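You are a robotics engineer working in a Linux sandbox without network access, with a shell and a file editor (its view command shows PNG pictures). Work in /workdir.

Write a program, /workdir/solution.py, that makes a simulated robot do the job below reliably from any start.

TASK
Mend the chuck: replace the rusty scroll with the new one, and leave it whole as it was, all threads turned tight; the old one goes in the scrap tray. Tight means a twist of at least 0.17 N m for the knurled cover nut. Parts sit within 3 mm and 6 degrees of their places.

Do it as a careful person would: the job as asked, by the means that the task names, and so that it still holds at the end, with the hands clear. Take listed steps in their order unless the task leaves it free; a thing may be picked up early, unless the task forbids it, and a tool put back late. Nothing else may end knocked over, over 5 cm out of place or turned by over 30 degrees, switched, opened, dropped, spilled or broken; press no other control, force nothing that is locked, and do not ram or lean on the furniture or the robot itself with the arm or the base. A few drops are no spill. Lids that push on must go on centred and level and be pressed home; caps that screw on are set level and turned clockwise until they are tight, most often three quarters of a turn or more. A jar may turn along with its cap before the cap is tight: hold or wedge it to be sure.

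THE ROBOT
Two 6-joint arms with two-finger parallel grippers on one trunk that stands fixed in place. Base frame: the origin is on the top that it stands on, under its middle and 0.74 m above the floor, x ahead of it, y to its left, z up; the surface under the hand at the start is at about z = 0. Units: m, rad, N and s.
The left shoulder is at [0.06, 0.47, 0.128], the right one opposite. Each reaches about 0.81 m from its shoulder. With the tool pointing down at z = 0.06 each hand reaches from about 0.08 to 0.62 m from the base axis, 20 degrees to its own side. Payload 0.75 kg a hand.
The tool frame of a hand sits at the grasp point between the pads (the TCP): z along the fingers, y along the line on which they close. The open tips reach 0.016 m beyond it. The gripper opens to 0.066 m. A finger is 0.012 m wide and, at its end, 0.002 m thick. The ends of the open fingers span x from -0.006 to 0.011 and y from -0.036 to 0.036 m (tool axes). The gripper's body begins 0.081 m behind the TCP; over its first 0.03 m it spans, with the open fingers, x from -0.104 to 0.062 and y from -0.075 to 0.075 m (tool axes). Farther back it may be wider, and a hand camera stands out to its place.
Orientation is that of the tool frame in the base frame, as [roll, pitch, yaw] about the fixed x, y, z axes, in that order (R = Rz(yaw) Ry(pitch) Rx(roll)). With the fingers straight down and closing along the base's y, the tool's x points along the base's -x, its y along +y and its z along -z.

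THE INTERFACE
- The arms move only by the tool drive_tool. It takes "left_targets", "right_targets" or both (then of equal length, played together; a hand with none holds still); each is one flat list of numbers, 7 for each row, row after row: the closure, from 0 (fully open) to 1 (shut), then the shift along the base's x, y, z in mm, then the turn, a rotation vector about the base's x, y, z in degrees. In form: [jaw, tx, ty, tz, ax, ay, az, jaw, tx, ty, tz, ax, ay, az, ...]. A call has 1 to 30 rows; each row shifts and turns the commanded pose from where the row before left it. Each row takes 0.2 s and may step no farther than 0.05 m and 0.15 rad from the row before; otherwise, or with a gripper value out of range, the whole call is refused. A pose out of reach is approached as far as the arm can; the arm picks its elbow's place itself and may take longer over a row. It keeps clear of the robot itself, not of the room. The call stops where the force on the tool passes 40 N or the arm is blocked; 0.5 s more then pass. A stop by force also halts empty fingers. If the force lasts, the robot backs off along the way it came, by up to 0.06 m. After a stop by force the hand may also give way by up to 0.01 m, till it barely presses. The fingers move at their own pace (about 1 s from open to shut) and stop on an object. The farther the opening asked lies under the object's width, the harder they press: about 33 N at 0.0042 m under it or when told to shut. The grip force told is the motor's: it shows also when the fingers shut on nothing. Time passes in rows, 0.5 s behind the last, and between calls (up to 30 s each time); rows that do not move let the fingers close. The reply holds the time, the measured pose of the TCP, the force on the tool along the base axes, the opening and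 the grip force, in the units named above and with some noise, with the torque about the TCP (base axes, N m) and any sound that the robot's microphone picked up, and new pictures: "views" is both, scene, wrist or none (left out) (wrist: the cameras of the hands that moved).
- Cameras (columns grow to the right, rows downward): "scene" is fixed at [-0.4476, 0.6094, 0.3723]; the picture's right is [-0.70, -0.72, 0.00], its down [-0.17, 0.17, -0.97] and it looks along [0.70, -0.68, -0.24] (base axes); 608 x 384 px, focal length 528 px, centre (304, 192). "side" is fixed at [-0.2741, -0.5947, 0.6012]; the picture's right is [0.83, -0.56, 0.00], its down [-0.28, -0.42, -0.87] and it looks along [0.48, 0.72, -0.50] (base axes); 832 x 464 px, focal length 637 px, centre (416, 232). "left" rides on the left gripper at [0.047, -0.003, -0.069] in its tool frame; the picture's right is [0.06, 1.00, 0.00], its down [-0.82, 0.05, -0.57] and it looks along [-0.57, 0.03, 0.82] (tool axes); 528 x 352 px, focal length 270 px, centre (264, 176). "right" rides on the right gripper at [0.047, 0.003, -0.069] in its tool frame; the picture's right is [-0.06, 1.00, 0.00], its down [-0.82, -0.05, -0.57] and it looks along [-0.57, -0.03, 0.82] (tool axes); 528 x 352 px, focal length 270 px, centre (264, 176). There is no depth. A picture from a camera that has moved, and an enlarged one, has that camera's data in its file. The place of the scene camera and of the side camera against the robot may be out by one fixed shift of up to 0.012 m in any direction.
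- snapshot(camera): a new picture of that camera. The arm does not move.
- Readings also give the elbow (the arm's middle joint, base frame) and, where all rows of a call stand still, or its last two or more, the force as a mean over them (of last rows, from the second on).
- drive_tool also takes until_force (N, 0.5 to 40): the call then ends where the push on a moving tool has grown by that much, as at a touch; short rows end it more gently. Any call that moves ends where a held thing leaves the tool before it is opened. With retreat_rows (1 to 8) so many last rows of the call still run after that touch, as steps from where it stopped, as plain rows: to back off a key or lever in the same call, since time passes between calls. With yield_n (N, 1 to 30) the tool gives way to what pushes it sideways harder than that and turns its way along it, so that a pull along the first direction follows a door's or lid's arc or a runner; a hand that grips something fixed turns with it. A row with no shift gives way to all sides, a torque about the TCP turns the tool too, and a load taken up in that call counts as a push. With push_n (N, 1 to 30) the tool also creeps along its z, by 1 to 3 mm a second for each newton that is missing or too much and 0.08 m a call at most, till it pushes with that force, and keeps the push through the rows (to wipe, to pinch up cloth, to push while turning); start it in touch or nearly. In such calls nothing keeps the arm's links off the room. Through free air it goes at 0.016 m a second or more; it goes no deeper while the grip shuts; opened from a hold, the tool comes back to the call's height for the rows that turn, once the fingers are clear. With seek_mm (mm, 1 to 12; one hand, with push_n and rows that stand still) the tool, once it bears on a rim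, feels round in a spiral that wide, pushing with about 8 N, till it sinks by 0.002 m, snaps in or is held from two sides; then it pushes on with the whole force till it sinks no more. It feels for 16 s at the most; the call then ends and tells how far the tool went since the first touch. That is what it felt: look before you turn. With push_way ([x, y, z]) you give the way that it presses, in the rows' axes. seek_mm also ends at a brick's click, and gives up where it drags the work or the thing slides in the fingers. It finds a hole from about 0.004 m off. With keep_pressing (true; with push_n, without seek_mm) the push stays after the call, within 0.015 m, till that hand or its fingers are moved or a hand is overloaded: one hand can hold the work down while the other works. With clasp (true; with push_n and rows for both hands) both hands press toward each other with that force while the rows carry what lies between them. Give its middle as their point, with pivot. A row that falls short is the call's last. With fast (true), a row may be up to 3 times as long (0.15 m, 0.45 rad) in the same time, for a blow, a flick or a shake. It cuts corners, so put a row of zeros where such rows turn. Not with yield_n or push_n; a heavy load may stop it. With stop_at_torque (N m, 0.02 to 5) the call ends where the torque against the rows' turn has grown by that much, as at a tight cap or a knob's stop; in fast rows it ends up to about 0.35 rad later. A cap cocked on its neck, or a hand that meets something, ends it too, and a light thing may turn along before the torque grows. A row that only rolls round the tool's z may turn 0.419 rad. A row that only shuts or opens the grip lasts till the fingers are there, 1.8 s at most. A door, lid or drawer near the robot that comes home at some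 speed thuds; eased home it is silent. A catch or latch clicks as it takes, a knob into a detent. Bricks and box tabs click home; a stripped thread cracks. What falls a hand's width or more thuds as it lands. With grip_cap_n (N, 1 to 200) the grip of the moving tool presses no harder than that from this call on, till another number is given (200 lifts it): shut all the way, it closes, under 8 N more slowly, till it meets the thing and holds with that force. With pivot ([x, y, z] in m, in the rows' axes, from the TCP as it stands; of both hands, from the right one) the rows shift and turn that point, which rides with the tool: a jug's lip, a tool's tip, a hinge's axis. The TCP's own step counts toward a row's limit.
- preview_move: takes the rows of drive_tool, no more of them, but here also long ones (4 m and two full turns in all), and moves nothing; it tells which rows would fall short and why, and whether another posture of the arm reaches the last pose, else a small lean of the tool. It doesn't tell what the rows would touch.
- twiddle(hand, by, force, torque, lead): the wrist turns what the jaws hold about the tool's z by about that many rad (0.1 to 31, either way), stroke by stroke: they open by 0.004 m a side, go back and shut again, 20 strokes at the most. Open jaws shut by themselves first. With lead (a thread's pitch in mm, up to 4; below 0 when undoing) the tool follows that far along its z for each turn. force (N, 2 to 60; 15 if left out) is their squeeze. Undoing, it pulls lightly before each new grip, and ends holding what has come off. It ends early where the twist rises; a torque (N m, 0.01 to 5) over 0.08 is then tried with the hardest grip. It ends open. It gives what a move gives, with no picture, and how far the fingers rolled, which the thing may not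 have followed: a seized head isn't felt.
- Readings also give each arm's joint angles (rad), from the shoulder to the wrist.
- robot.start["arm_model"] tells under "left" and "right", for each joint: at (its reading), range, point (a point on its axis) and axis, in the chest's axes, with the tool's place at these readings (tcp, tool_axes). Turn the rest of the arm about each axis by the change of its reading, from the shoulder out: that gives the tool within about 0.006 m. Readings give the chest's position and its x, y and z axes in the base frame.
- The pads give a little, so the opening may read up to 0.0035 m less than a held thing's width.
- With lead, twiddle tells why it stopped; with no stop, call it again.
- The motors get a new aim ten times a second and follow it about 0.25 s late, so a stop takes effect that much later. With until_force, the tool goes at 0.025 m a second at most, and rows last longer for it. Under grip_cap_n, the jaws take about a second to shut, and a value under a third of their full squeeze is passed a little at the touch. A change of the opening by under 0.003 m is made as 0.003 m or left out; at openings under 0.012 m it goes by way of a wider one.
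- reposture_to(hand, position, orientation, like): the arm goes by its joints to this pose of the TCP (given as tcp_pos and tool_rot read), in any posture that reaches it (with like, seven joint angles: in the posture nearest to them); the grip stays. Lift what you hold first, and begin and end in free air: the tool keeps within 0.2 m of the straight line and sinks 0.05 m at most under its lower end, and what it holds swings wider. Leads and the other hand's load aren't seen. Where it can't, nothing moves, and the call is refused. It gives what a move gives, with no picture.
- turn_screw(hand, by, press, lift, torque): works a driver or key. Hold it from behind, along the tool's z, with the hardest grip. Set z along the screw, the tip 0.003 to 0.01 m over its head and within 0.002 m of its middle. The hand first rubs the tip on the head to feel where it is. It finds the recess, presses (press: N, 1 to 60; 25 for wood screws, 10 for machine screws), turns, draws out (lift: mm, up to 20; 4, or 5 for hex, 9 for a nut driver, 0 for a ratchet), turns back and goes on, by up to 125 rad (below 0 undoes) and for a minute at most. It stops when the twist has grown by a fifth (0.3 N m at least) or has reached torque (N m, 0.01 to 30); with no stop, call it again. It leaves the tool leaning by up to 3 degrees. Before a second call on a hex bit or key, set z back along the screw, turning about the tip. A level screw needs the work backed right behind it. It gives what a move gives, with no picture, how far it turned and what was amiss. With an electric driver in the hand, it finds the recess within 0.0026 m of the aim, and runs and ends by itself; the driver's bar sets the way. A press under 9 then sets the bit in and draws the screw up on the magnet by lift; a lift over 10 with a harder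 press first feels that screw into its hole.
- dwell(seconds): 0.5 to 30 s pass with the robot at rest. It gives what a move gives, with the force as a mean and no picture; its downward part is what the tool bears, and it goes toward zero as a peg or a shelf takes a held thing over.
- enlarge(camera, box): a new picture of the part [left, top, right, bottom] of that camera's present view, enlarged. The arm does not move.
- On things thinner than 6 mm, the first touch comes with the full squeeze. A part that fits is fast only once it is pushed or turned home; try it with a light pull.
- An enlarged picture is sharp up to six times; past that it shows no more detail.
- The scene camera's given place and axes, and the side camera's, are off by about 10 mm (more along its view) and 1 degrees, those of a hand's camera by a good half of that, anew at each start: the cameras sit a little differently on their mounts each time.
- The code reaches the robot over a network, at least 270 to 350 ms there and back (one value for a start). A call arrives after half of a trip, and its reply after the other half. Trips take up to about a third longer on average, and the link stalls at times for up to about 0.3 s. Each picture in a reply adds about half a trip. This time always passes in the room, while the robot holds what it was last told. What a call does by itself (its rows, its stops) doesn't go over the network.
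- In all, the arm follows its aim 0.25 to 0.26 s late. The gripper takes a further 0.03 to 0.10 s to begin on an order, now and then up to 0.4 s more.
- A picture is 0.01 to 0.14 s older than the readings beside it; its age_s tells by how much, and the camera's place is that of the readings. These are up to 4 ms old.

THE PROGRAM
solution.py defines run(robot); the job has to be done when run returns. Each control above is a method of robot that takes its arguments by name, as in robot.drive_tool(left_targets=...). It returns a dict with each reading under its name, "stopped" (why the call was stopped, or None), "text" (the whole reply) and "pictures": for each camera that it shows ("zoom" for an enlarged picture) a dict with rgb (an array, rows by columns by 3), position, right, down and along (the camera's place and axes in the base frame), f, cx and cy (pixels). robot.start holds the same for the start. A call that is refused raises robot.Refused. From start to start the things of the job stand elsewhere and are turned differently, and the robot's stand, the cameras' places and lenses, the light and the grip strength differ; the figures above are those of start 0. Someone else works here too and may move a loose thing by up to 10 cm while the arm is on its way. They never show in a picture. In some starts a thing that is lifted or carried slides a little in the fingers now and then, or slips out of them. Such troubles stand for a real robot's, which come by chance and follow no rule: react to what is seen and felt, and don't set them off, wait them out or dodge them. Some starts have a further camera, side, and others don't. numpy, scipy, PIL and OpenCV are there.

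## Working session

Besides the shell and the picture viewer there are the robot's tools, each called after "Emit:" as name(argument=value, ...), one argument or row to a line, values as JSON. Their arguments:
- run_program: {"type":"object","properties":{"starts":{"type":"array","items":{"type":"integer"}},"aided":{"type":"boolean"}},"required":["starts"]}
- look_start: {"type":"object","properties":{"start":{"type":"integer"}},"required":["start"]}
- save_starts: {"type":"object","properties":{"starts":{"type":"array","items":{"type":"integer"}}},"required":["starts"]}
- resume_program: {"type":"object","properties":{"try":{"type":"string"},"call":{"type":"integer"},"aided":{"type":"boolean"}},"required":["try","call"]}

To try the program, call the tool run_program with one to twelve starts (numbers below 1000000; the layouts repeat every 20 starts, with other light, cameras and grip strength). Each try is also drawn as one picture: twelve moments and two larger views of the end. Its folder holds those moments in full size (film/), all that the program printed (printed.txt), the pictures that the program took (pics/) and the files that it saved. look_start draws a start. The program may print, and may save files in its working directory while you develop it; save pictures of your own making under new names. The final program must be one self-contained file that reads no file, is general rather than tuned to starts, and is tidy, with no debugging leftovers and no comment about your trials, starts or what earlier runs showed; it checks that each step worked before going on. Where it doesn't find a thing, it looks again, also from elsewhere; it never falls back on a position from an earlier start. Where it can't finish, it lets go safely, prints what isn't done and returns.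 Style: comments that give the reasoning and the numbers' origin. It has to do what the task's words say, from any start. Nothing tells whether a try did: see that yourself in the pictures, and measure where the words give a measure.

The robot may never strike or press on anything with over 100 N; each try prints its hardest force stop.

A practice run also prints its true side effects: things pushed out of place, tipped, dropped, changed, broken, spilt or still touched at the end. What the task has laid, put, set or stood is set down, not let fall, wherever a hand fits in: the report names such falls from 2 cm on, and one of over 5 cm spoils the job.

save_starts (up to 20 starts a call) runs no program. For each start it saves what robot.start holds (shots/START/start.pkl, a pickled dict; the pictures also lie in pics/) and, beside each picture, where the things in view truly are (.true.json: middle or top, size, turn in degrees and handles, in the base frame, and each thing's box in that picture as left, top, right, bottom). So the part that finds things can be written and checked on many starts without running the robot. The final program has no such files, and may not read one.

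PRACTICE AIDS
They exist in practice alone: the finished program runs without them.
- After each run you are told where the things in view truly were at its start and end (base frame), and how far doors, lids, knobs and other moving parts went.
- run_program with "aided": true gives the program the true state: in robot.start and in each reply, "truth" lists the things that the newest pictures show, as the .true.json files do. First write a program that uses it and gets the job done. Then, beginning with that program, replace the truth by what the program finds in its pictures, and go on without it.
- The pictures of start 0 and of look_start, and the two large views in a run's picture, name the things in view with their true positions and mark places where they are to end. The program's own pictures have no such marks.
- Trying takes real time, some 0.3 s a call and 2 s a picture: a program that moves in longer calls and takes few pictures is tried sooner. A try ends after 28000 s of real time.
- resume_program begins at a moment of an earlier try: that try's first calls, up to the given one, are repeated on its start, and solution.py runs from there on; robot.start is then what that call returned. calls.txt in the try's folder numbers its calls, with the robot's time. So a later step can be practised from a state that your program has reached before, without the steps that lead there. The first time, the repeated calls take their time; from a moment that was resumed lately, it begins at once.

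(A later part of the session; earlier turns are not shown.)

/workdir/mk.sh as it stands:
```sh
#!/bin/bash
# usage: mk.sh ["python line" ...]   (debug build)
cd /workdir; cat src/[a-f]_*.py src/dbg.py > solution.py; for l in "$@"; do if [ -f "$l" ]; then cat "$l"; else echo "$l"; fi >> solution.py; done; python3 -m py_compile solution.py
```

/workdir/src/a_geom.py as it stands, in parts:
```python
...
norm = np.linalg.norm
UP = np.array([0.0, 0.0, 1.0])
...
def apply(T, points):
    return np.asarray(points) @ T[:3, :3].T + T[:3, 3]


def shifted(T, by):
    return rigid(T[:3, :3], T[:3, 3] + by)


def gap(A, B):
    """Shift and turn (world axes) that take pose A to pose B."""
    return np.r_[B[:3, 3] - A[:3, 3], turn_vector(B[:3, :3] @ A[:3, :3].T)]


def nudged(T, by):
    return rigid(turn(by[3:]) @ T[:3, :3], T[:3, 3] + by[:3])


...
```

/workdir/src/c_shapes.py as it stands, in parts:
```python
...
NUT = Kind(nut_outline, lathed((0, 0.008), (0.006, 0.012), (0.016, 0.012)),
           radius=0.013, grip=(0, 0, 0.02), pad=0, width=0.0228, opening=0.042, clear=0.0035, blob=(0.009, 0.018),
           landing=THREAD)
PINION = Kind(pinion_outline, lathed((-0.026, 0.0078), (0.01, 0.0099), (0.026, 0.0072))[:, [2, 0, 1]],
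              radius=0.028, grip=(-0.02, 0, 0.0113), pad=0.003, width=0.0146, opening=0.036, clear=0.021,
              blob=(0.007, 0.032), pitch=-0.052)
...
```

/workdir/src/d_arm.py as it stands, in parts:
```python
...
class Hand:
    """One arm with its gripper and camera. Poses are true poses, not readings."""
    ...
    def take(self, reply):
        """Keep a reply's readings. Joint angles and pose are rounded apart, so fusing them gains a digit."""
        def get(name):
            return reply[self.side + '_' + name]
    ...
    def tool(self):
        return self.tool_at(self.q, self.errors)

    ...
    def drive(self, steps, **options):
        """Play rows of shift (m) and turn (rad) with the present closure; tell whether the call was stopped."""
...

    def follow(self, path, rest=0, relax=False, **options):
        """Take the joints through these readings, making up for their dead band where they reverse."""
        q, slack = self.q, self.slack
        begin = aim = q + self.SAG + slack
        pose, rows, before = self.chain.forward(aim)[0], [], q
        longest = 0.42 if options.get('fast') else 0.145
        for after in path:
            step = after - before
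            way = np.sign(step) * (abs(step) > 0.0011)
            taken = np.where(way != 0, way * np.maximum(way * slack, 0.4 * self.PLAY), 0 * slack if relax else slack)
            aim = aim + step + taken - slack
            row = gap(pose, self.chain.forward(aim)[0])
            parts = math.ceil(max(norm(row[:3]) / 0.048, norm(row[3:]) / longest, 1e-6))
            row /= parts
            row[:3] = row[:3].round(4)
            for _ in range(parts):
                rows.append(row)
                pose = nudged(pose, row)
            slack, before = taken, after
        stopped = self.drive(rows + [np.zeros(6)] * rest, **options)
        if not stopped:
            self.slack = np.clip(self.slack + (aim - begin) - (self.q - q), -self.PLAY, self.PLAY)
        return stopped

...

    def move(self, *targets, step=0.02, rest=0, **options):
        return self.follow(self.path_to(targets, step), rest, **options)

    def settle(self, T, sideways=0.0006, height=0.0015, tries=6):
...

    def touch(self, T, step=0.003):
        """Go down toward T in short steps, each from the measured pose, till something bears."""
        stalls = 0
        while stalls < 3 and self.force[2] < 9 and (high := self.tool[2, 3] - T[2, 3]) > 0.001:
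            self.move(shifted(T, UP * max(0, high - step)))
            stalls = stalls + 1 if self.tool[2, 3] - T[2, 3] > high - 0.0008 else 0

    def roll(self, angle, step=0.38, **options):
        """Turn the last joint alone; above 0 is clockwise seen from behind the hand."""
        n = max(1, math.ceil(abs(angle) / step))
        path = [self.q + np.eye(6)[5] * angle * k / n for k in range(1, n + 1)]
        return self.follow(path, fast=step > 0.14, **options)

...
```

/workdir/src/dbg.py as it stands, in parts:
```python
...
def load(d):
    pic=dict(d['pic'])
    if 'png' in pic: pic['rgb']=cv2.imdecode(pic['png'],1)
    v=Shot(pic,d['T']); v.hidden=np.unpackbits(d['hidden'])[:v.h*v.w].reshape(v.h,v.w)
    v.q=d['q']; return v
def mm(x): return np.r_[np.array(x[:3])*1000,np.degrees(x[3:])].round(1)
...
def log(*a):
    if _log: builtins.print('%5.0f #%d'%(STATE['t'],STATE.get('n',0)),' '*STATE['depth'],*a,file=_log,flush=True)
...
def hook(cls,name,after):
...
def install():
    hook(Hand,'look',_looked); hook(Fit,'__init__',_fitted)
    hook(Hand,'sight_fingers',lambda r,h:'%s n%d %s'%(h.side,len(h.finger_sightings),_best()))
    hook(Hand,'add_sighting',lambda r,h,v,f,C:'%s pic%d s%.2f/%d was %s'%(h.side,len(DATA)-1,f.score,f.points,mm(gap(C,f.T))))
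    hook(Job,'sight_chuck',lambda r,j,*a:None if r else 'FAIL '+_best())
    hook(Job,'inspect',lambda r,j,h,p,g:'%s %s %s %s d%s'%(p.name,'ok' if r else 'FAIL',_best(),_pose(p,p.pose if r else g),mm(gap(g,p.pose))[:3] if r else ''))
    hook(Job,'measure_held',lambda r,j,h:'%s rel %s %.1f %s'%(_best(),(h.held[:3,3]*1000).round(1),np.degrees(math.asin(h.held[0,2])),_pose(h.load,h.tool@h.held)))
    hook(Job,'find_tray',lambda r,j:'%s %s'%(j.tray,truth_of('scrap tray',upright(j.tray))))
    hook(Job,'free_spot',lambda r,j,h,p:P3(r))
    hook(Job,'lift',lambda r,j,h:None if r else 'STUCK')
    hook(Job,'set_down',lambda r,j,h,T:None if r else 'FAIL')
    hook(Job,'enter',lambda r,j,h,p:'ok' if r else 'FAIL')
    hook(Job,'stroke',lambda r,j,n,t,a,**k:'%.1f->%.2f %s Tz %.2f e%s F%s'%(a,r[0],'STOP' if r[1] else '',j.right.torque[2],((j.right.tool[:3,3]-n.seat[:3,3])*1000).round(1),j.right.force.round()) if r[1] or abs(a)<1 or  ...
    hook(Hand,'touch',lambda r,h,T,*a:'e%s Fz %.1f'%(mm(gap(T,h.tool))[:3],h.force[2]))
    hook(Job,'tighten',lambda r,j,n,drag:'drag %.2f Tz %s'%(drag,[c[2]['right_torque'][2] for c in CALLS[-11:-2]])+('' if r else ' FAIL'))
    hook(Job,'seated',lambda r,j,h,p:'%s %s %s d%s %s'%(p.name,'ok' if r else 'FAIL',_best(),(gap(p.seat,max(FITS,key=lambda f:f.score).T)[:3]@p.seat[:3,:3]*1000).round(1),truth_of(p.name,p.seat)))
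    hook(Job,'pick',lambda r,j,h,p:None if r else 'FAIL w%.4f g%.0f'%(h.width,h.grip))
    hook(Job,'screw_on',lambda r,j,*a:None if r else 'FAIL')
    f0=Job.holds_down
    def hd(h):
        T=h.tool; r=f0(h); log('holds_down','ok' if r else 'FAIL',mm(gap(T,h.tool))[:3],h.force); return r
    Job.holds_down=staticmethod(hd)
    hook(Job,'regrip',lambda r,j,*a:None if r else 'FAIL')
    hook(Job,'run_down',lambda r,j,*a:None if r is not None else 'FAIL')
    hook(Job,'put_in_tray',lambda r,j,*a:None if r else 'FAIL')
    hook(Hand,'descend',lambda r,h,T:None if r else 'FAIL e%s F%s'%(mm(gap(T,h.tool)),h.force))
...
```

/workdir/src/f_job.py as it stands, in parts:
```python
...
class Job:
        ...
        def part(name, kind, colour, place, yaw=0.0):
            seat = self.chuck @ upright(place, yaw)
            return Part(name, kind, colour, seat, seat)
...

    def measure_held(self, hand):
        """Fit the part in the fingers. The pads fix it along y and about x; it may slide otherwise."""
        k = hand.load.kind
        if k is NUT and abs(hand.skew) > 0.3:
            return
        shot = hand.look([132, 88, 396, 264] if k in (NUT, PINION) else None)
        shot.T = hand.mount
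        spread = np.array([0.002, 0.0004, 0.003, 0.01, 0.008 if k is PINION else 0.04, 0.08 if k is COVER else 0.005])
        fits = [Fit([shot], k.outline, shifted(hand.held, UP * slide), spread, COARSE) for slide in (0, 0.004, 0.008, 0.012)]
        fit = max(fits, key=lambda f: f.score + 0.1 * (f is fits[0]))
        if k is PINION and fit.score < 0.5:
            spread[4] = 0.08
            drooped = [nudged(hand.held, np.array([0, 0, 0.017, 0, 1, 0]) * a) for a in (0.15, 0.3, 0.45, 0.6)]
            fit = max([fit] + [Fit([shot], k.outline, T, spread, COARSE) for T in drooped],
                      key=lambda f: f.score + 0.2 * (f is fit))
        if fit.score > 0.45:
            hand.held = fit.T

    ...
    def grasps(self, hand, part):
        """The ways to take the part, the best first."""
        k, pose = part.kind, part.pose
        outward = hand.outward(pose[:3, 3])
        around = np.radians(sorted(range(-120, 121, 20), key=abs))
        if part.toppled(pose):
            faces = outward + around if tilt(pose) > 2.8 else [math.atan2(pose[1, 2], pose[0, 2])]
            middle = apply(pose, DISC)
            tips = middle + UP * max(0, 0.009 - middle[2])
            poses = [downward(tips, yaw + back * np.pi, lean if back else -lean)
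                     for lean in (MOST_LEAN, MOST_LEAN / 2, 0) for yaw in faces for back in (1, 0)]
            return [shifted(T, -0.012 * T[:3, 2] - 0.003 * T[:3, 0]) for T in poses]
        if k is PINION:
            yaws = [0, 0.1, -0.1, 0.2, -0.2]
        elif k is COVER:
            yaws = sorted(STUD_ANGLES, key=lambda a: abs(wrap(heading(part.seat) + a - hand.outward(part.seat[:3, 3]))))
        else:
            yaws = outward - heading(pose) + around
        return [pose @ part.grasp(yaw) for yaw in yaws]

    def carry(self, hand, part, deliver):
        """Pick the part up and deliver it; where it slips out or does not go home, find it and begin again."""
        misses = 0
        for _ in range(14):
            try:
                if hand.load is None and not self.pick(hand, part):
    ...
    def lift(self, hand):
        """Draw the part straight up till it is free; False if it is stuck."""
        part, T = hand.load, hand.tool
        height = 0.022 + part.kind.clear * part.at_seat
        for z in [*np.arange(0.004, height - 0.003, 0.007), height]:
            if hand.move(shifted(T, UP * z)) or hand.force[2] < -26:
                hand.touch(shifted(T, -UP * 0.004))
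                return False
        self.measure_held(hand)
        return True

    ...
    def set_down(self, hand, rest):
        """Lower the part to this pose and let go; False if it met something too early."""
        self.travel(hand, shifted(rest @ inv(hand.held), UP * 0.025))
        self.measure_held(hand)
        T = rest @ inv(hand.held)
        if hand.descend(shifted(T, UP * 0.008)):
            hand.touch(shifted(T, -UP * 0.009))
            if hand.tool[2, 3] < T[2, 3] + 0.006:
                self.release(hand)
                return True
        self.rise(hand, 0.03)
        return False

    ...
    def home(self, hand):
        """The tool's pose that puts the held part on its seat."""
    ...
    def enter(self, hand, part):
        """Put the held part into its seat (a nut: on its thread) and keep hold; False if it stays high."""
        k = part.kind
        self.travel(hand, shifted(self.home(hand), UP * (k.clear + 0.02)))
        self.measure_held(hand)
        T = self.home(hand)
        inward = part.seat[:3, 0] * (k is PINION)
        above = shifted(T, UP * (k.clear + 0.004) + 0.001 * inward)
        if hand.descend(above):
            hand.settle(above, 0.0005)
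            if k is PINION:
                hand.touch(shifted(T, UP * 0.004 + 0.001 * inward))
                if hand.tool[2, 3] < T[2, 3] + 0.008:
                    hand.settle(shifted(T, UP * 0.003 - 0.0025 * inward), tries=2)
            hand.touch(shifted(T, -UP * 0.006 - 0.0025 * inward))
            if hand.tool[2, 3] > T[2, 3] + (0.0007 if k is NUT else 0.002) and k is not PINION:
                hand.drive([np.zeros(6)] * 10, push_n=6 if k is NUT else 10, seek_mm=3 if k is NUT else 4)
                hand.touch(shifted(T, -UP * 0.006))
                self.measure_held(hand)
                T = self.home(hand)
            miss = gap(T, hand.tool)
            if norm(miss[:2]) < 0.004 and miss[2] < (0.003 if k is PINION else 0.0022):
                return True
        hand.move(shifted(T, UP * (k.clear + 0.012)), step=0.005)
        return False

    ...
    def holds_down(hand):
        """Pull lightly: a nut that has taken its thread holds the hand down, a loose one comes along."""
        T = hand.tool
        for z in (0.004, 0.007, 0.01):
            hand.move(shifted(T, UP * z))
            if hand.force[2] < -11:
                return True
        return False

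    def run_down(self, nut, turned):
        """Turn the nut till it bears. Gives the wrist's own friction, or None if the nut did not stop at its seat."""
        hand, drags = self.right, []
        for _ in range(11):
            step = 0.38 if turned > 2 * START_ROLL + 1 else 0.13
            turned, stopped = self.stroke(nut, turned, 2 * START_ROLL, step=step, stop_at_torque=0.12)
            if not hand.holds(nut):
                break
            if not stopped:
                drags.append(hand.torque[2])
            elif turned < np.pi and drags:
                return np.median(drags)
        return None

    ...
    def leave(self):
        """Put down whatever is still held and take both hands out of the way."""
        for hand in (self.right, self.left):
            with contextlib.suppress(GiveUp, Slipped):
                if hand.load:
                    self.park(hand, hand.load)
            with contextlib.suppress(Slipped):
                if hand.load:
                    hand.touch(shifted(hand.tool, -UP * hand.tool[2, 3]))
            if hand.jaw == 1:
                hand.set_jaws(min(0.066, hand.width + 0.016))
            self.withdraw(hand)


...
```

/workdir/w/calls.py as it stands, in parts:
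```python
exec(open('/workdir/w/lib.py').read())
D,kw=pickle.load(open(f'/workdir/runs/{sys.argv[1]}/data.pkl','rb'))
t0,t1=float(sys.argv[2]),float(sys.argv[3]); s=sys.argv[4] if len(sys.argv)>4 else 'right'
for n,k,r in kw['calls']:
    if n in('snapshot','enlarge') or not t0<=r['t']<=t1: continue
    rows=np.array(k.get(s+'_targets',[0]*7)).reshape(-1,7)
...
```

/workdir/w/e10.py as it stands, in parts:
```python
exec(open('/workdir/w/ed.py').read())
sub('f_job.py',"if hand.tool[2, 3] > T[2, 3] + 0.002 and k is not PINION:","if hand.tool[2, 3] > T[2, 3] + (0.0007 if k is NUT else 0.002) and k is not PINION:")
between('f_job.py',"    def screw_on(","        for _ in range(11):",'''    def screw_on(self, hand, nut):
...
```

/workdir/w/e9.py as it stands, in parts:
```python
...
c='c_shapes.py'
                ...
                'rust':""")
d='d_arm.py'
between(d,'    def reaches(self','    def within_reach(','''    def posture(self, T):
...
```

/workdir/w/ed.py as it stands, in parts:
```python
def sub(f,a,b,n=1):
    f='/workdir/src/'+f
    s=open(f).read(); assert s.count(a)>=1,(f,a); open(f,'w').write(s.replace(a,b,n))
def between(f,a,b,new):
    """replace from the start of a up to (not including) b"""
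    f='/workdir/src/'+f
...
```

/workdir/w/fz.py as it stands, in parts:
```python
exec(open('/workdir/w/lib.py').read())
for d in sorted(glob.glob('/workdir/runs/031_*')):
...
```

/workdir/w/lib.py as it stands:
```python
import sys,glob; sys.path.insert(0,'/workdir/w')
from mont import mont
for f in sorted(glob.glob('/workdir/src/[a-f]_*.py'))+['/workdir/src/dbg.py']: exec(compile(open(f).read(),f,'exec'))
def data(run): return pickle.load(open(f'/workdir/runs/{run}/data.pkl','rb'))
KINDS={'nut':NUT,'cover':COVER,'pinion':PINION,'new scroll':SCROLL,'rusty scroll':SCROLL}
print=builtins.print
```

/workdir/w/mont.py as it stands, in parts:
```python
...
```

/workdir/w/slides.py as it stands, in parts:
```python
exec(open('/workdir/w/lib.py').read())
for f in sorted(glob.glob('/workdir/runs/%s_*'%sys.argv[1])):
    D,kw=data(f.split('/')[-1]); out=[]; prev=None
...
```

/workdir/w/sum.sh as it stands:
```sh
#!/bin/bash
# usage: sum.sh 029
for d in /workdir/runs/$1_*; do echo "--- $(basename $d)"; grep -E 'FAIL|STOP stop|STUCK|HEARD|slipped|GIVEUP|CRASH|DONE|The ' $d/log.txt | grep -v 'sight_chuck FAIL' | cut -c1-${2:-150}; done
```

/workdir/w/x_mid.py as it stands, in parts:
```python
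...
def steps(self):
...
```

```bash
cd /workdir && cat > w/pin.py <<'E'
exec(open('/workdir/w/lib.py').read())
import re
for d in sorted(glob.glob('/workdir/runs/%s_*'%sys.argv[1])):
    L=open(d+'/log.txt').read().split('\n'); out=[]
    for i,l in enumerate(L):
        if 'seated pinion' in l:
            m=[x for x in L[:i] if 'measure_held' in x][-1]
            g=lambda s:re.search(r'true \[.*?\] y(-?\d+) t(\d+)',s).groups()
            dev=lambda y:(int(y)-90+30)%60-30
            out.append('held %3d t%s -> %3d t%s %s'%(dev(g(m)[0]),g(m)[1],dev(g(l)[0]),g(l)[1],re.search(r'd(\[.*?\])',l).group(1).replace('  ',' ')))
    print(d[-7:],' | '.join(out))
E
python3 w/pin.py 036; python3 w/pin.py 031
```

```text
start20 held  -1 t90 ->   0 t90 [-0.8 -0.6 -0.9] | held   0 t90 ->   2 t90 [-0.4 0.6 -1.4] | held   4 t89 ->   0 t90 [-0.1 0.2 -0.8]
start21 held   1 t90 ->   0 t90 [-0.7 -0.6 -1.5] | held   0 t90 ->   0 t90 [-0.7 -0.3 -0.5] | held   0 t90 ->   0 t90 [-0.1 -0. -0.9]
start22 held  14 t86 ->  -5 t90 [ 0.9 -0.8 -0.4] | held   2 t91 ->   4 t90 [-0.1 0.2 -1. ] | held   8 t88 ->  -1 t90 [-0.4 -0.7 -1.1]
start24 held   1 t89 ->  -3 t90 [-0.3 -0.1 -0.8] | held   0 t90 ->  -1 t90 [-1. -0.1 -1.2] | held   4 t89 ->   0 t90 [ 0.1 0. -1. ]
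start25 held  -1 t90 ->   1 t90 [-0.8 -0.6 -0.6] | held   0 t90 ->   1 t90 [-0.8 0.2 -0.8] | held   1 t90 ->   0 t90 [-0.3 -0.1 -0.3]
start26 held  -2 t90 ->   0 t90 [-0.5 -0.8 -0.7] | held   1 t90 ->   4 t90 [-0.3 -0.6 -0.7] | held   4 t89 ->   0 t90 [ 0.  0.2 -0.8]
start27 held   0 t90 ->   0 t90 [-1.5 -1.8 0. ] | held   1 t90 ->   5 t90 [ 0.6 0.5 -1.1] | held   0 t90 ->  -5 t90 [ 0.4 -1.4 -1.4]
start29 held  -2 t90 ->  -2 t90 [-0.9 -0.5 -0.3] | held   0 t90 ->   3 t90 [-0.3 0. -1.6] | held  -1 t90 ->   0 t90 [-0.4 0.3 -0.7]
start30 held  -2 t90 ->  -3 t90 [-0.6 0.1 -0.5] | held   0 t90 ->  -1 t90 [-0.8 0.4 -1.5] | held   3 t89 ->   0 t90 [-0.4 0.1 -0.6]
start31 held   0 t90 ->  -2 t90 [-1.1 -0.1 -0.3] | held   2 t90 ->   0 t90 [-0.8 0.9 -1.1] | held   0 t90 ->  -2 t90 [ 0.3 0.1 -1.5]
start33 held  -2 t90 ->  -1 t90 [-1.3 -0.2 -0.4] | held   0 t90 ->   3 t90 [-0.3 0.4 -0.9] | held   0 t90 ->   0 t90 [ 0.9 -0.3 -1.4]
start39 held   3 t90 ->   0 t90 [-1. -0.4 -0.1] | held   0 t90 ->   4 t90 [-0.1 0.4 -0.8] | held  -2 t90 ->  -1 t90 [ 0.2 -0.4 -1.1]
_start0 held  -1 t90 ->   0 t90 [-1.2 0.3 -1.3] | held  -1 t90 ->  -1 t90 [-0.7 0.5 -1.8] | held   0 t90 ->   0 t90 [ 0.5 0.6 -0.8]
_start1 held  -1 t90 ->   0 t90 [ 0.3 0.1 -1.3] | held   2 t91 ->  -1 t90 [-0.5 0.5 -1.7] | held   1 t90 ->   0 t90 [ 0.1 -0.3 -1.3]
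start12 held  -2 t90 ->   0 t90 [-1.9 -0.3 -0.9] | held   0 t90 ->   0 t90 [-0.4 1.2 -1.9] | held   2 t91 ->  -1 t90 [-0.2 0.1 -1.2]
start16 held   0 t90 ->   0 t90 [-1.2 -0.1 -0.8] | held   2 t91 ->  -1 t90 [-0.6 0.6 -1.2] | held   1 t90 ->   0 t90 [ 0.4 0.1 -1.3]
start17 held   0 t90 ->   0 t90 [-0.7 -0.7 -1.5] | held  -1 t90 ->  -1 t90 [-0.7 -0.2 -1.4] | held   1 t90 ->   0 t90 [-0.1 0.6 -1.1]
start18 held  -1 t90 ->   0 t90 [-0.9 -1.3 -0.6] | held   2 t90 ->   0 t90 [-0.6 -0.4 -1.5] | held   0 t90 ->  -1 t90 [ 0.5 -0.2 -1.1]
start19 held  -2 t89 ->   0 t90 [-1.3 -0.4 -0.7] | held   0 t90 ->   0 t90 [-0.8 1.1 -1.8] | held  12 t87 ->   0 t90 [ 1. -0.3 -0.9]
_start2 held  -1 t90 ->   0 t90 [-1. -1.4 -0.5] | held   2 t90 ->   0 t90 [-0.1 -0.1 -1.8] | held   0 t90 ->   0 t90 [ 0.3 -0. -0.9]
start32 held   2 t91 ->   0 t90 [-1.4 -0.5 -0.4] | held  -2 t89 ->   0 t90 [-0.2 0.8 -1.8] | held   1 t90 ->   0 t90 [-0.4 -0.2 -1.2]
_start4 held   1 t89 ->   0 t90 [-0. -0.7 -1.2] | held  -1 t91 ->   0 t90 [-1.1 0.1 -0.8] | held   0 t90 ->   0 t90 [-0.4 -0.1 -0.7]
_start6 held   0 t90 ->   0 t90 [-0.7 -0.9 -1.3] | held   0 t90 ->  -1 t90 [-1.  0.2 -1.5] | held   2 t89 ->   0 t90 [ 0.9 0.5 -0.9]
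_start7 
```

```bash
cd /workdir && grep -A9 '== 12 pinion' runs/036_start27/log.txt | cut -c1-150; t=$(grep -A12 '== 12 pinion' runs/036_start27/log.txt | grep 'seated' | awk '{print $1}'); python3 w/calls.py 036_start27 $((t-27)) $t | cut -c1-170; t=$(grep -A12 '== 12 pinion' runs/031_start17/log.txt | grep 'seated' | awk '{print $1}'); python3 w/calls.py 031_start17 $((t-20)) $t | cut -c1-190
```

```text
 1166 #690  == 12 pinion cp call 690
 1178 #694   inspect pinion ok pic51 s0.94/90 [353.6 -348.8 9.9 y-5 t3.0] true [ 350 -363    9] y-86 t93 d[0.7 2.9 0.7]
 1192 #706    measure_held pic52 s0.90/58 rel [-18.6  -0.2   8.7] 0.0 [354.1 -346.4 33.0 y-4 t2.7] true [ 350 -360   32] y-87 t93
 1204 #709   measure_held pic53 s0.83/58 rel [-18.6  -0.2   8.6] -0.1 [126.8 50.7 124.6 y-57 t0.2] true [141  48 125] y-149 t90
 1221 #724   touch e[ 0.8 -1.  -2.1] Fz 0.1
 1228 #730   touch e[ 2.6 -0.8  5.1] Fz 5.5
 1228 #730  enter ok
 1234 #735  seated pinion ok pic54 s0.78/90 d[ 0.6  0.5 -1.1] true [142  48  77] y-145 t90
 1234 #735  == 13 pinion cp call 735
 1246 #739   inspect pinion ok pic55 s0.99/91 [281.6 -407.6 8.3 y-16 t3.1] true [ 275 -419    9] y62 t93 d[-0.1 -0.4 -0.9]
1207.7 1 j1.00 [ 1.   0.5 -1.7  0.4 -0.1  0.2]  [128.7  68.2 111.7] q5 2.457 F [0.8, 9.5, 0.9] Tz -0.02 w 0.0145 33.3  
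1208.9 1 j1.00 [ 0.6 -0.9 -2.8 -0.  -0.1  0.1]  [128.5  66.9 105.9] q5 2.457 F [0.8, 11.5, 1.6] Tz -0.05 w 0.0145 33.1  
1210.0 1 j1.00 [ 0.8  0.3  0.   0.3 -0.1  0.1]  [128.9  66.8 103.7] q5 2.457 F [0.6, 9.6, 0.0] Tz -0.12 w 0.0145 33.3  
1211.1 1 j1.00 [ 0.7  2.3  5.4  0.8 -0.2  0.1]  [130.2  67.9 104.1] q5 2.457 F [0.6, 6.2, -4.3] Tz -0.04 w 0.0145 32.5  
1212.2 1 j1.00 [-1.  -0.5  1.8  0.   0.2  0.1]  [129.8  67.8 106.5] q5 2.456 F [0.7, 5.9, -3.2] Tz -0.1 w 0.0145 33.1  
1213.3 1 j1.00 [-0.5 -0.6 -9.  -1.1  0.2  0.1]  [129.7  67.  106.9] q5 2.456 F [-0.1, 0.9, -1.0] Tz -0.04 w 0.0145 32.9  
1214.3 1 j1.00 [-0.5 -1.  -6.2 -0.4  0.   0.1]  [129.7  66.7 101.8] q5 2.454 F [0.0, 4.2, 0.0] Tz -0.02 w 0.0145 32.8  
1215.4 1 j1.00 [-0.5 -0.9 -6.2 -0.4  0.1 -0.3]  [129.5  65.3  99.3] q5 2.454 F [-0.4, 2.4, 0.0] Tz -0.01 w 0.0145 32.8  
1216.6 1 j1.00 [-1.   0.7 -4.6 -0.1 -0.2  0.1]  [129.6  66.1  97.2] q5 2.454 F [0.6, 3.6, 1.4] Tz -0.02 w 0.0145 32.8  
1217.6 1 j1.00 [-0.4  0.3 -3.9 -0.1 -0.1  0. ]  [129.8  66.9  95.2] q5 2.454 F [0.8, 2.3, 2.9] Tz 0.07 w 0.0145 32.7  
1218.7 1 j1.00 [-0.5  0.6 -3.  -0.1 -0.1  0. ]  [129.5  67.4  92.2] q5 2.454 F [0.2, 0.7, 1.1] Tz 0.1 w 0.0145 33.2  
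1219.8 1 j1.00 [-0.3 -1.  -4.5 -0.3 -0.1 -0. ]  [131.   67.   87.9] q5 2.457 F [0.3, 1.0, 2.3] Tz 0.06 w 0.0145 32.8  
1221.0 1 j1.00 [-1.8 -0.5 -5.  -0.2  0.4  0.3]  [130.1  66.1  82.8] q5 2.457 F [0.9, -3.5, 0.1] Tz -0.06 w 0.0145 32.8  
1222.1 1 j1.00 [-2.5  4.4  2.2  0.4  0.2 -0.2]  [129.7  67.   80.9] q5 2.457 F [0.5, -5.5, -1.1] Tz 0.08 w 0.0145 32.8  
1223.1 1 j1.00 [-2.2  3.   3.1  0.6  0.1  0. ]  [129.1  68.3  81.8] q5 2.461 F [1.4, -10.5, -2.3] Tz 0.09 w 0.0145 33.1  
1224.2 1 j1.00 [-1.9 -1.3 -7.2 -0.2  0.2  0.2]  [129.8  68.9  80.2] q5 2.461 F [1.5, -5.3, 2.8] Tz 0.01 w 0.0145 33.0  
1225.4 1 j1.00 [-2.3  1.6  2.4  1.1  0.   0.5]  [129.8  68.9  80.1] q5 2.461 F [3.3, 5.0, 8.2] Tz 0.04 w 0.0145 33.2  
1226.5 1 j1.00 [-2.   3.6 -1.   0.4  0.1  0.3]  [129.9  69.   80. ] q5 2.461 F [0.6, -19.8, 3.8] Tz -0.1 w 0.0145 33.1  
1227.6 1 j1.00 [-2.4  1.  -3.  -0.1  0.1  0.3]  [130.1  69.1  80. ] q5 2.461 F [1.8, -24.8, 5.5] Tz -0.03 w 0.0145 32.9  
1229.0 2 j0.70 [0. 0. 0. 0. 0. 0.]  [118.   76.4  77.1] q5 2.461 F [-0.4, -7.9, 0.4] Tz -0.07 w 0.0196 0.3  
1230.7 4 j0.70 [0. 0. 0. 0. 0. 0.]  [117.7  76.6  77. ] q5 2.461 F [0.7, -6.5, 0.1] Tz -0.04 w 0.0196 0.1  
1232.6 2 j0.45 [0. 0. 0. 0. 0. 0.]  [115.7  76.3  75.4] q5 2.457 F [-1.3, -12.8, -1.8] Tz -0.07 w 0.0355 0.1  
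1233.9 2 j0.45 [-0.1 -1.2 44.3  0.7 -0.1 -0. ]  [114.8  74.  102.9] q5 2.457 F [-0.3, 0.0, -3.3] Tz -0.01 w 0.0355 0.1  
1220.2 1 j1.00 [ 0.5  1.4  2.4  0.4 -0.  -0.1]  [136.6 -36.9 111.1] q5 2.468 F [-0.5, 0.2, -1.7] Tz 0.0 w 0.0145 33.3  
1221.4 1 j1.00 [-2.3  0.1  1.6 -0.  -0.   0.3]  [137.  -37.2 111.4] q5 2.468 F [0.4, -0.6, -4.1] Tz 0.06 w 0.0145 33.2  
1222.5 1 j1.00 [-1.5  0.3  1.2  0.1  0.3 -0. ]  [136.8 -37.2 112.2] q5 2.468 F [1.0, -2.6, -4.4] Tz 0.04 w 0.0145 33.0  
1223.6 1 j1.00 [-0.6  0.1  0.4  0.1 -0.1  0. ]  [136.6 -37.  112.5] q5 2.468 F [-0.4, -1.7, -4.3] Tz 0.05 w 0.0145 33.0  
1227.0 11 j1.00 [ -0.8  -2.4 -32.   -1.4   0.1   0.1] {'until_force': 6} [135.7 -35.9  94.2] q5 2.471 F [1.5, 0.8, 2.3] Tz 0.07 w 0.0145 33.4  
1228.1 1 j1.00 [-1.   4.  -1.5 -0.2 -0.   0.1]  [135.3 -36.7  87.8] q5 2.473 F [-1.6, -8.7, -2.0] Tz 0.1 w 0.0145 33.4  
1229.2 1 j1.00 [-0.9  3.1  8.4  1.5 -0.3  0.2]  [135.2 -35.1  87.9] q5 2.473 F [0.7, -4.9, -4.5] Tz -0.04 w 0.0145 33.2  
1231.5 4 j1.00 [ -1.5  -3.  -16.7  -1.1   0.2   0.1] {'until_force': 6} [135.1 -36.4  86.3] q5 2.475 F [-1.2, -6.3, -1.5] Tz 0.05 w 0.0145 32.9 row 4 (right hand): the force on the tool chan
1233.2 3 j1.00 [-1.   2.5 -4.6  0.8  0.2 -0. ] {'until_force': 6} [135.1 -34.6  86.4] q5 2.475 F [0.7, 4.6, 4.5] Tz -0.07 w 0.0145 33.0 row 3 (right hand): the force on the tool changed by a
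1235.6 2 j0.70 [0. 0. 0. 0. 0. 0.]  [135.3 -34.6  86.4] q5 2.475 F [-0.1, 0.9, 1.2] Tz 0.03 w 0.0195 0.1  
1237.2 4 j0.70 [0. 0. 0. 0. 0. 0.]  [135.3 -34.6  86.4] q5 2.475 F [0.3, 0.0, 0.0] Tz 0.05 w 0.0195 0.1  
1238.7 2 j0.45 [0. 0. 0. 0. 0. 0.]  [135.5 -35.5  86.2] q5 2.475 F [-0.8, -3.0, 0.1] Tz 0.0 w 0.0355 0.1  
1240.0 2 j0.45 [ 0.6  2.8 46.5  1.5 -0.3 -0.1]  [134.9 -33.6 122.7] q5 2.475 F [0.6, -0.1, -3.7] Tz -0.04 w 0.0355 0.1  
```

```bash
cd /workdir && cat > w/e11.py <<'E'
exec(open('/workdir/w/ed.py').read())
between('d_arm.py',"    def touch(","    def roll(",'''    def touch(self, T=None, depth=0.0):
        """Go down to T, or straight down, and on by depth, in short steps till something bears."""
        T, stalls = shifted(self.tool if T is None else T, -UP * depth), 0
        while stalls < 3 and self.force[2] < 9 and (high := self.tool[2, 3] - T[2, 3]) > 0.001:
            self.move(shifted(self.tool, -UP * 0.003) if stalls else shifted(T, UP * max(0, high - 0.003)))
            stalls = stalls + 1 if self.tool[2, 3] - T[2, 3] > high - 0.0008 else 0

''')
sub('f_job.py',"hand.touch(shifted(T, -UP * 0.004))","hand.touch(T, 0.004)")
sub('f_job.py',"hand.touch(shifted(T, -UP * 0.009))","hand.touch(T, 0.009)")
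sub('f_job.py',"hand.touch(shifted(hand.tool, -UP * hand.tool[2, 3]))","hand.touch(depth=hand.tool[2, 3])")
between('f_job.py',"            if k is PINION:\n                hand.touch(","            miss = gap(T, hand.tool)",'''            if k is PINION:
                hand.touch(shifted(T, UP * 0.004 + 0.001 * inward))
                if hand.tool[2, 3] < T[2, 3] + 0.008:
                    hand.settle(shifted(T, UP * 0.002 - 0.0025 * inward), tries=2)
                    hand.touch(depth=0.012)
            else:
                hand.touch(T, 0.006)
                if hand.tool[2, 3] > T[2, 3] + (0.0007 if k is NUT else 0.002):
                    hand.drive([np.zeros(6)] * 10, push_n=6 if k is NUT else 10, seek_mm=3 if k is NUT else 4)
                    hand.touch(depth=hand.tool[2, 3] - T[2, 3] + 0.006)
                    self.measure_held(hand)
                    T = self.home(hand)
''')
between('f_job.py',"            if hand.force[2] < -11:","    def run_down",'''            if hand.force[2] < -11:
                break
        return hand.tool[2, 3] < T[2, 3] + 0.003

''')
sub('dbg.py',"hook(Hand,'touch',lambda r,h,T,*a:'e%s Fz %.1f'%(mm(gap(T,h.tool))[:3],h.force[2]))","hook(Hand,'touch',lambda r,h,T=None,depth=0:'e%s F%s'%('' if T is None else mm(gap(T,h.tool))[:3],h.force))")
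sub('d_arm.py',"rest=0, relax=False, **options","rest=0, **options")
sub('d_arm.py',"0 * slack if relax else slack","slack")
E
python3 w/e11.py; grep -n relax src/*.py; cat > w/jump.py <<'E'
exec(open('/workdir/w/lib.py').read())
J={}
for d in sorted(glob.glob('/workdir/runs/%s_*'%sys.argv[1])):
    D,kw=pickle.load(open(d+'/data.pkl','rb'))
    for s in('left','right'):
        C=[c for c in kw['calls'] if c[0]=='drive_tool' and s+'_targets' in c[1]]
        for a,b in zip(C,C[1:]):
            if a[1][s+'_targets'][-7]==1 and b[1][s+'_targets'][-7]<1:
                w=a[2][s+'_gripper_width']; w2=b[2][s+'_gripper_width']
                k='pinion' if .01<w<.018 else ('nut-rel' if w2<.032 else 'nut-regrip') if .02<w<.026 else 'cover' if .037<w<.045 else 'scroll' if w>.045 else None
                if k: J.setdefault(k+('-high' if a[2][s+'_tcp_pos'][2]>.06 else '-low'),[]).append(norm((np.array(b[2][s+'_tcp_pos'])-a[2][s+'_tcp_pos'])[:2])*1000)
for k,v in sorted(J.items()): print(k,len(v),np.percentile(v,[50,80,95,100]).round(1))
E
python3 w/jump.py 031; python3 w/jump.py 036; grep -B12 -A12 'descend FAIL' runs/036_start39/log.txt | cut -c1-160 | sed -n 9,20p;  grep -A22 'slipped' runs/036_start33/log.txt | cut -c1-170
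```

```text
cover-high 11 [0.4 1.  1.3 1.4]
cover-low 12 [0.7 1.5 2.6 2.9]
nut-regrip-high 475 [0.6 1.3 2.3 3.6]
nut-rel-low 36 [0.9 1.7 2.2 2.6]
pinion-high 34 [ 1.2  1.8  2.5 10.6]
pinion-low 37 [1.2 1.8 2.6 3.1]
scroll-high 12 [0.8 1.2 2.1 2.3]
scroll-low 11 [0.4 1.1 1.4 1.5]
cover-high 12 [0.8 1.1 1.3 1.4]
cover-low 12 [1.7 2.2 2.6 2.7]
nut-regrip-high 545 [ 0.6  1.3  2.7 12.4]
nut-regrip-low 1 [0.7 0.7 0.7 0.7]
nut-rel-low 36 [0.5 1.4 1.7 2. ]
pinion-high 36 [ 9.9 13.2 17.  26.7]
pinion-low 36 [0.8 1.2 2.  2.5]
scroll-high 12 [0.9 2.3 2.8 3.2]
scroll-low 12 [1.  1.7 2.1 2.4]
  776 #428  free_spot [328.0 -184.0 0.1 y-42 t0.1]
  783 #430   measure_held pic27 s0.91/150 rel [ 2.8  0.  22.2] 0.1 [326.3 -182.4 34.5 y-42 t1.0] true [ 334 -187   46] y-130 t1
  794 #439   touch e[-0.5  0.5  9.4] Fz 10.4
  799 #443  == 6 pinion cp call 443
  823 #457   descend FAIL e[-2.  -2.1 -3.7 -0.6  0.3 -0.1] F[-0.1 -0.4 -3.8]
  823 #457  pick FAIL w0.0360 g0
  829 #462   inspect pinion ok pic28 s0.52/90 [223.2 6.0 79.3 y-180 t0.0] true [226   0  77] y89 t90 d[ 0.3 -0.1  2.3]
  846 #477    measure_held pic29 s0.77/60 rel [-17.2  -0.4  12.9] -0.2 [222.3 7.2 120.1 y-180 t0.3] true [225   0 120] y94 t90
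  846 #477  free_spot [192.0 -160.0 9.2 y-179 t3.0]
  851 #479   measure_held pic30 s0.77/60 rel [-17.1  -0.4  12.9] -0.2 [192.1 -158.3 40.9 y-178 t2.9] true [ 199 -166   41] y130 t93
  864 #490   touch e[0.5 0.9 9. ] Fz 11.7
  870 #494  == 7 pinion cp call 494
 1412 #859  The nut slipped out of the fingers.
 1422 #864   inspect nut ok pic72 s0.95/104 [178.7 58.5 96.8 y4 t0.1] true [198  48 106] y30 t0 d[ 0.4 -0.9 -1.2]
 1528 #933    measure_held pic73 s0.68/76 rel [-1.  0. 18.] 0.6 [178.0 58.4 123.6 y4 t0.5] true [197  47 132] y-155 t0
 1530 #935    measure_held pic74 s0.70/77 rel [-1.4 -0.  19. ] -0.7 [177.8 58.0 127.0 y6 t0.9] true [197  47 136] y-153 t0
 1548 #952    touch e[ 0.5 -0.8  4.9] Fz 9.5
 1548 #952   enter ok
 1557 #956   holds_down ok [-0.1 -0.2  1. ] [ -3.7 -11.1 -23.4]
 1680 #1025    stroke 5.6->-0.42 STOP Tz -0.31 e[ 0.1 -0.1 17.8] F[-1. -0.  0.]
 1702 #1044   tighten drag 0.12 Tz [0.02, 0.07, 0.31, 0.31, 0.36, 0.42, 0.49, 0.49, 0.42]
 1705 #1047   seated nut ok pic75 s0.96/104 d[-0.2 -0.7 -0.2] true [198  48 100] y-179 t0
 1705 #1047  == 16 nut cp call 1047
 1712 #1050   inspect nut ok pic76 s0.91/104 [88.6 -136.0 -0.1 y92 t0.1] true [  95 -142    8] y108 t0 d[-0.6 -0.2 -0.1]
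 1725 #1061  The nut slipped out of the fingers.
 1731 #1066   inspect nut ok pic77 s0.89/104 [88.0 -137.0 1.6 y92 t0.2] true [  94 -143    8] y106 t0 d[ 1.1 -1.   1.6]
 1744 #1078    measure_held pic78 s0.72/76 rel [ 0.7 -0.1 20.6] -1.1 [87.5 -138.0 23.4 y92 t1.3] true [  93 -144   31] y106 t1
 1757 #1081    measure_held pic79 s0.82/76 rel [ 0.7 -0.  20.2] -0.2 [97.2 5.7 128.5 y-8 t0.7] true [113  -1 137] y6 t2
 1766 #1089    touch e[0.2 0.2 5.5] Fz 10.4
 1766 #1089   enter ok
 1772 #1092   holds_down ok [-0.2  0.1  0.2] [  0.8  -0.4 -14. ]
 1895 #1157    stroke 5.6->-0.61 STOP Tz -0.31 e[ 0.6  0.7 18.7] F[-1. -2. -2.]
 1916 #1175   tighten drag 0.13 Tz [-0.12, -0.12, 0.41, 0.41, 0.3, 0.11, 0.3, 0.33, 0.47]
 1919 #1178   seated nut ok pic80 s0.89/104 d[-0.3 -0.6 -0.5] true [114   0 100] y-17 t0
 1919 #1178  == 17 nut cp call 1178
 1925 #1181   inspect nut ok pic81 s0.88/104 [216.1 -125.4 -0.3 y54 t0.1] true [ 221 -139    8] y70 t0 d[ 0.4  1.  -0.3]
 1939 #1194    measure_held pic82 s0.62/78 rel [-1.3 -0.1 18.3] -0.2 [216.8 -125.7 22.2 y54 t0.4] true [ 222 -140   31] y69 t0
 1949 #1197    measure_held pic83 s0.66/77 rel [-0.8 -0.  17.1] 1.3 [185.4 -36.8 131.8 y-97 t1.6] true [198 -49 139] y-82 t1
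 1964 #1211    touch e[0.6 0.3 7. ] Fz 13.2
 1983 #1214    touch e[ 0.6 -0.2  6.3] Fz 12.2
 1983 #1215    measure_held pic84 s0.75/76 rel [-0.4 -0.  16.7] 2.8 [185.4 -36.5 98.7 y-97 t1.6] true [198 -48 106] y-78 t0
 1983 #1215   enter ok
 1994 #1219   holds_down ok [-0.2  0.1  0.1] [  6.1  -9.8 -19.4]
 2118 #1282    stroke 5.6->-0.62 STOP Tz -0.30 e[ 0.   1.2 20. ] F[-1.  2.  0.]
 2141 #1302   tighten drag 0.13 Tz [-0.11, -0.05, 0.41, 0.39, 0.28, 0.37, 0.36, 0.31, 0.32]
 2144 #1305   seated nut ok pic85 s0.88/104 d[0.4 0.2 0.3] true [198 -48 100] y-102 t0
 2151 #1307  DONE 2470s real, 71 cpu
```

```bash
cd /workdir && cat w/x_drop.py | head -30; grep -B3 -A8 'cover slipped' runs/036_start22/log.txt | cut -c1-170; python3 w/calls.py 036_start22 1310 1322 | cut -c1-170; python3 w/calls.py 036_start33 1719 1726 | cut -c1-170;  python3 w/calls.py 031_start2 508 516 | cut -c1-170; python3 w/calls.py 031_start2 1553 1562 | cut -c1-170; grep -h -o 'gripper_force.*' /dev/null; python3 - <<'E'
exec(open('/workdir/w/lib.py').read())
for d in sorted(glob.glob('/workdir/runs/03[16]_*')):
    D,kw=pickle.load(open(d+'/data.pkl','rb'))
    print(np.percentile([c[2]['right_gripper_force'] for c in kw['calls'] if c[2].get('right_gripper_force',0)>10],50).round(1),end=' ')
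E
```

```text
RESUME='029_start8/cp_11.pkl'
def drop(job,part,x,y,z,lean=0.0):
    h=job.right; job.pick(h,part)
    T=downward([x,y,z],h.outward(np.array([x,y,0])) if part.kind is NUT else heading(h.tool)+np.pi,lean)
    job.travel(h,T); h.set_jaws(0.066); h.robot.dwell(seconds=3); part.pose=None
    log('dropped',part.name)
    for a in (0,2.1,-2.1):
        yaw=1.6+a
        if job.go_high(h,*(np.array([x,y,0])-0.08*level(yaw))[:2],yaw): h.look()
    log([(t['centre'],t['yaw'],t['tilt']) for t in STATE['truth'] if part.name in t['name']])
def close_looks(job):
    h=job.right; job.go_high(h,0.17,-0.2,1.57); h.look(); seen={tuple(t['centre']):t for t in STATE['truth'] if 'nut' in t['name'] or 'pinion' in t['name']}
    job.go_high(h,0.22,-0.25,3.3); h.look(); seen.update({tuple(t['centre']):t for t in STATE['truth'] if 'nut' in t['name'] or 'pinion' in t['name']})
    for c,t in seen.items():
        c=np.array(c)+job.chuck[:3,3]-[0.17,-0.05,0]
        for a in (0,1.0,-1.0):
            T=downward(c+UP*0.06,h.outward(c)+a)
            if h.reaches(T): job.travel(h,T); h.look()
def steps(self):
    c=self.chuck[:3,3]
    S=[lambda:drop(self,self.nuts[0],0.3,-0.2,0.14,0.6),lambda:drop(self,self.nuts[1],c[0]+0.035,c[1]-0.068,0.14),lambda:drop(self,self.nuts[2],0.33,-0.42,0.13,-0.5),
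       lambda:drop(self,self.pinions[0],c[0]+0.02,c[1]+0.02,0.135),lambda:drop(self,self.pinions[1],c[0]-0.04,c[1]-0.075,0.135),lambda:drop(self,self.pinions[2],0.25,-0.3,0.13),lambda:close_looks(self)]
    return [('x',None)]*11+[('drop',s) for s in S]
Job.steps=steps
 1302 #781   inspect cover ok pic58 s0.88/178 [264.5 -327.7 1.2 y-82 t0.4] true [ 260 -344   12] y-175 t0 d[-0.6 -0.4  1.2]
 1317 #794    measure_held pic59 s0.89/156 rel [ 1.9 -0.1 21.6] 0.5 [265.0 -331.7 23.5 y-83 t0.5] true [ 260 -348   35] y-175 t0
 1321 #795   STOP stopped in row 6 (right hand): the held thing left the tool; the commanded pose is now the measured one
 1321 #795  The cover slipped out of the fingers.
 1333 #803   inspect cover ok pic61 s0.92/180 [265.2 -329.3 1.1 y-76 t0.5] true [ 261 -346   12] y-169 t0 d[  4.  -12.2   1.1]
 1346 #815    measure_held pic62 s0.92/157 rel [ 2.3 -0.1 22.4] 0.2 [264.9 -330.4 22.6 y-76 t0.4] true [ 260 -346   34] y-169 t0
 1356 #818   measure_held pic63 s0.88/157 rel [ 2.2 -0.  22.5] 0.2 [158.1 7.9 117.5 y3 t0.2] true [173  -2 129] y-90 t0
 1372 #832   touch e[0.4 0.6 6.2] Fz 10.2
 1372 #832  enter ok
 1378 #837  seated cover ok pic64 s0.79/178 d[-0.   0.6  0. ] true [170   1 100] y-90 t0
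 1378 #837  == 15 nut cp call 837
 1386 #840   inspect nut ok pic65 s0.83/104 [224.4 -126.9 0.2 y47 t0.2] true [ 231 -141    8] y66 t0 d[0.1 1.2 0.2]
1310.0 1 j0.09 [-0.3 -0.5 -3.  -0.   0.1 -0.1]  [ 260.7 -341.6   20.2] q5 0.963 F [0.0, 0.7, 3.7] Tz -0.01 w 0.0597 0.0  
1311.1 1 j0.09 [ 1.5 -0.4  2.4  0.1 -0.6  0.1]  [ 261.2 -341.7   20.6] q5 0.958 F [3.0, 3.0, -1.5] Tz -0.13 w 0.0597 0.1  
1313.1 2 j1.00 [0. 0. 0. 0. 0. 0.]  [ 261.1 -343.2   20.4] q5 0.955 F [3.3, 2.8, 0.3] Tz -0.02 w 0.041 32.9  
1314.1 1 j1.00 [ 3.9  2.4  6.7  0.3 -0.6 -0. ]  [ 258.5 -344.5   21.7] q5 0.951 F [-0.6, 1.0, -8.7] Tz -0.04 w 0.041 33.5  
1315.3 1 j1.00 [ 2.3  1.  10.   0.3 -0.7 -0.2]  [ 261.2 -342.6   30.1] q5 0.951 F [-0.4, 1.1, -10.4] Tz 0.11 w 0.041 33.1  
1316.3 1 j1.00 [-0.2 -0.7  8.3 -0.  -0.2 -0.1]  [ 261.3 -344.2   39. ] q5 0.951 F [-1.5, 0.4, -9.9] Tz 0.0 w 0.041 32.6  
1317.4 1 j1.00 [ 0.   0.9  3.5 -0.3  0.2  0.1]  [ 261.8 -345.1   42.9] q5 0.956 F [-0.7, -1.2, -9.6] Tz 0.09 w 0.041 32.8  
1321.1 30 j1.00 [-90.9 311.2  93.3  -2.4  -0.6  78.1]  [ 259.2 -330.1   96.6] q5 0.941 F [-1.0, 1.5, 0.1] Tz -0.11 w 0.0 25.2 row 6 (right hand): the held thing left the 
1719.3 1 j0.36 [ 0.1 -0.2 -2.6 -0.1 -0.1 -0.2]  [  98.6 -155.2   17.8] q5 1.686 F [0.5, 1.3, 2.4] Tz -0.03 w 0.0416 0.0  
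1720.9 2 j1.00 [0. 0. 0. 0. 0. 0.]  [  99.1 -155.1   17.4] q5 1.686 F [1.1, 2.2, 6.4] Tz 0.04 w 0.023 33.1  
1721.9 1 j1.00 [ 0.8  5.4 10.2  1.3 -0.2  0. ]  [  98.6 -157.3   18.8] q5 1.691 F [0.4, -0.2, -5.5] Tz 0.07 w 0.023 33.0  
1723.0 1 j1.00 [-0.5  1.4  9.9  0.7  0.2  0.2]  [  98.7 -155.    28.1] q5 1.691 F [0.8, 0.0, -4.6] Tz 0.09 w 0.023 33.0  
1724.0 1 j1.00 [-0.2 -0.2  7.2 -0.2  0.2  0.3]  [  98.4 -156.    35.5] q5 1.691 F [0.5, -0.6, -4.9] Tz 0.03 w 0.023 32.6  
1725.0 1 j1.00 [0.  1.  3.7 0.1 0.1 0.2]  [  96.8 -154.9   38.6] q5 1.679 F [-1.0, -0.6, -4.0] Tz -0.08 w 0.0237 0.5  
509.8 30 j1.00 [  -9.1  -65.8  125.9    2.1   10.8 -118.6]  [102.2 -51.  278.3] q5 -0.716 F [0.8, 10.3, 4.8] Tz 0.12 w 0.0232 33.3  
515.0 30 j1.00 [  -9.9  -74.1 -237.1    0.7   10.2 -150.2]  [ 96.3 -95.8  65.7] q5 0.709 F [1.0, 3.0, 0.8] Tz 0.01 w 0.0 26.2 row 20 (right hand): the held thing left the
1553.2 1 j1.00 [ 0.   2.2  9.2  0.5  0.  -0.4]  [  90.2 -140.9   26.5] q5 1.747 F [0.8, -0.9, -5.0] Tz 0.1 w 0.0228 33.0  
1554.3 1 j1.00 [ 0.3  1.1  8.   0.  -0.  -0.2]  [  90.5 -139.6   35.8] q5 1.747 F [0.6, -0.9, -4.6] Tz 0.04 w 0.0228 33.4  
1555.3 1 j1.00 [ 0.1  0.2  3.7  0.1 -0.  -0.1]  [  90.  -139.5   38.5] q5 1.747 F [0.8, -0.9, -4.5] Tz 0.12 w 0.0228 32.9  
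1560.8 30 j1.00 [  9.7  68.1 192.8  -3.3  -6.5 129.8]  [ 94.5 -93.   70.6] q5 0.354 F [0.6, 3.6, -0.2] Tz 0.05 w 0.0 25.5 row 14 (right hand): the held thing left the too
33.0 33.0 33.0 33.0 33.0 33.0 32.9 32.9 33.0 32.9 33.0 33.1 33.0 33.0 33.0 33.0 33.0 33.0 33.0 33.0 33.0 33.0 33.0 33.0 
```

```bash
cd /workdir && cat > w/x_inj.py <<'E'
# practice only: let go of the carried part at random low moments
import random
INJ={'job':None,'n':{}}; RATE=(0.010,0.035)
_init=Job.__init__
def init(self,robot): _init(self,robot); INJ['job']=self; random.seed(int(self.right.q.sum()*1e6)+int(robot.start['pictures']['right']['rgb'].sum()))
Job.__init__=init
_drive=Hand.drive
def drive(self,steps,**o):
    job=INJ['job']; part=self.load
    if part and not o and self.jaw==1 and INJ['n'].get(id(part),0)<2:
        T=self.tool; H=None
        for k,s in enumerate(steps):
            T=nudged(T,s); P=T@self.held; low=apply(P,part.kind.hull)[:,2].min()
            d=norm(P[:2,3]-job.chuck[:2,3]); over=d<0.0625
            floor=(part.seat[2,3]-0.008*(part.kind is PINION)+part.kind.landing if norm(P[:2,3]-part.seat[:2,3])<0.006 else 0.088) if over else 0
            if s[:3].any() and 0.006<low-floor<0.048 and random.random()<RATE[int(d<0.12)]:
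                INJ['n'][id(part)]=INJ['n'].get(id(part),0)+1
                log('INJECT',part.name,'at r%.0f seat%.0f fall%.0f'%(d*1000,norm(P[:2,3]-part.seat[:2,3])*1000,(low-floor)*1000))
                a=[[1.0,*(s[:3]*1000),*np.degrees(s[3:])] for s in steps[:k+1]][-60:]
                while len(a)>26: self.take(self.robot.drive_tool(**{self.side+'_targets':[float(x) for r in a[:26] for x in r]})); a=a[26:]
                j=max(0,1-(part.kind.width+0.008)/0.066)
                a+=[[j,0,0,0,0,0,0]]*3
                self.take(self.robot.drive_tool(**{self.side+'_targets':[float(x) for r in a for x in r]}))
                self.take(self.robot.drive_tool(**{self.side+'_targets':[j,0,0,0,0,0,0]*2}))
                return _drive(self,[np.zeros(6)]*2)
    return _drive(self,steps,**o)
Hand.drive=drive
E
./mk.sh w/x_inj.py; sed -i 's/FAIL|STOP stop/INJECT|FAIL|STOP stop/' w/sum.sh
```

```text
(no output)
```

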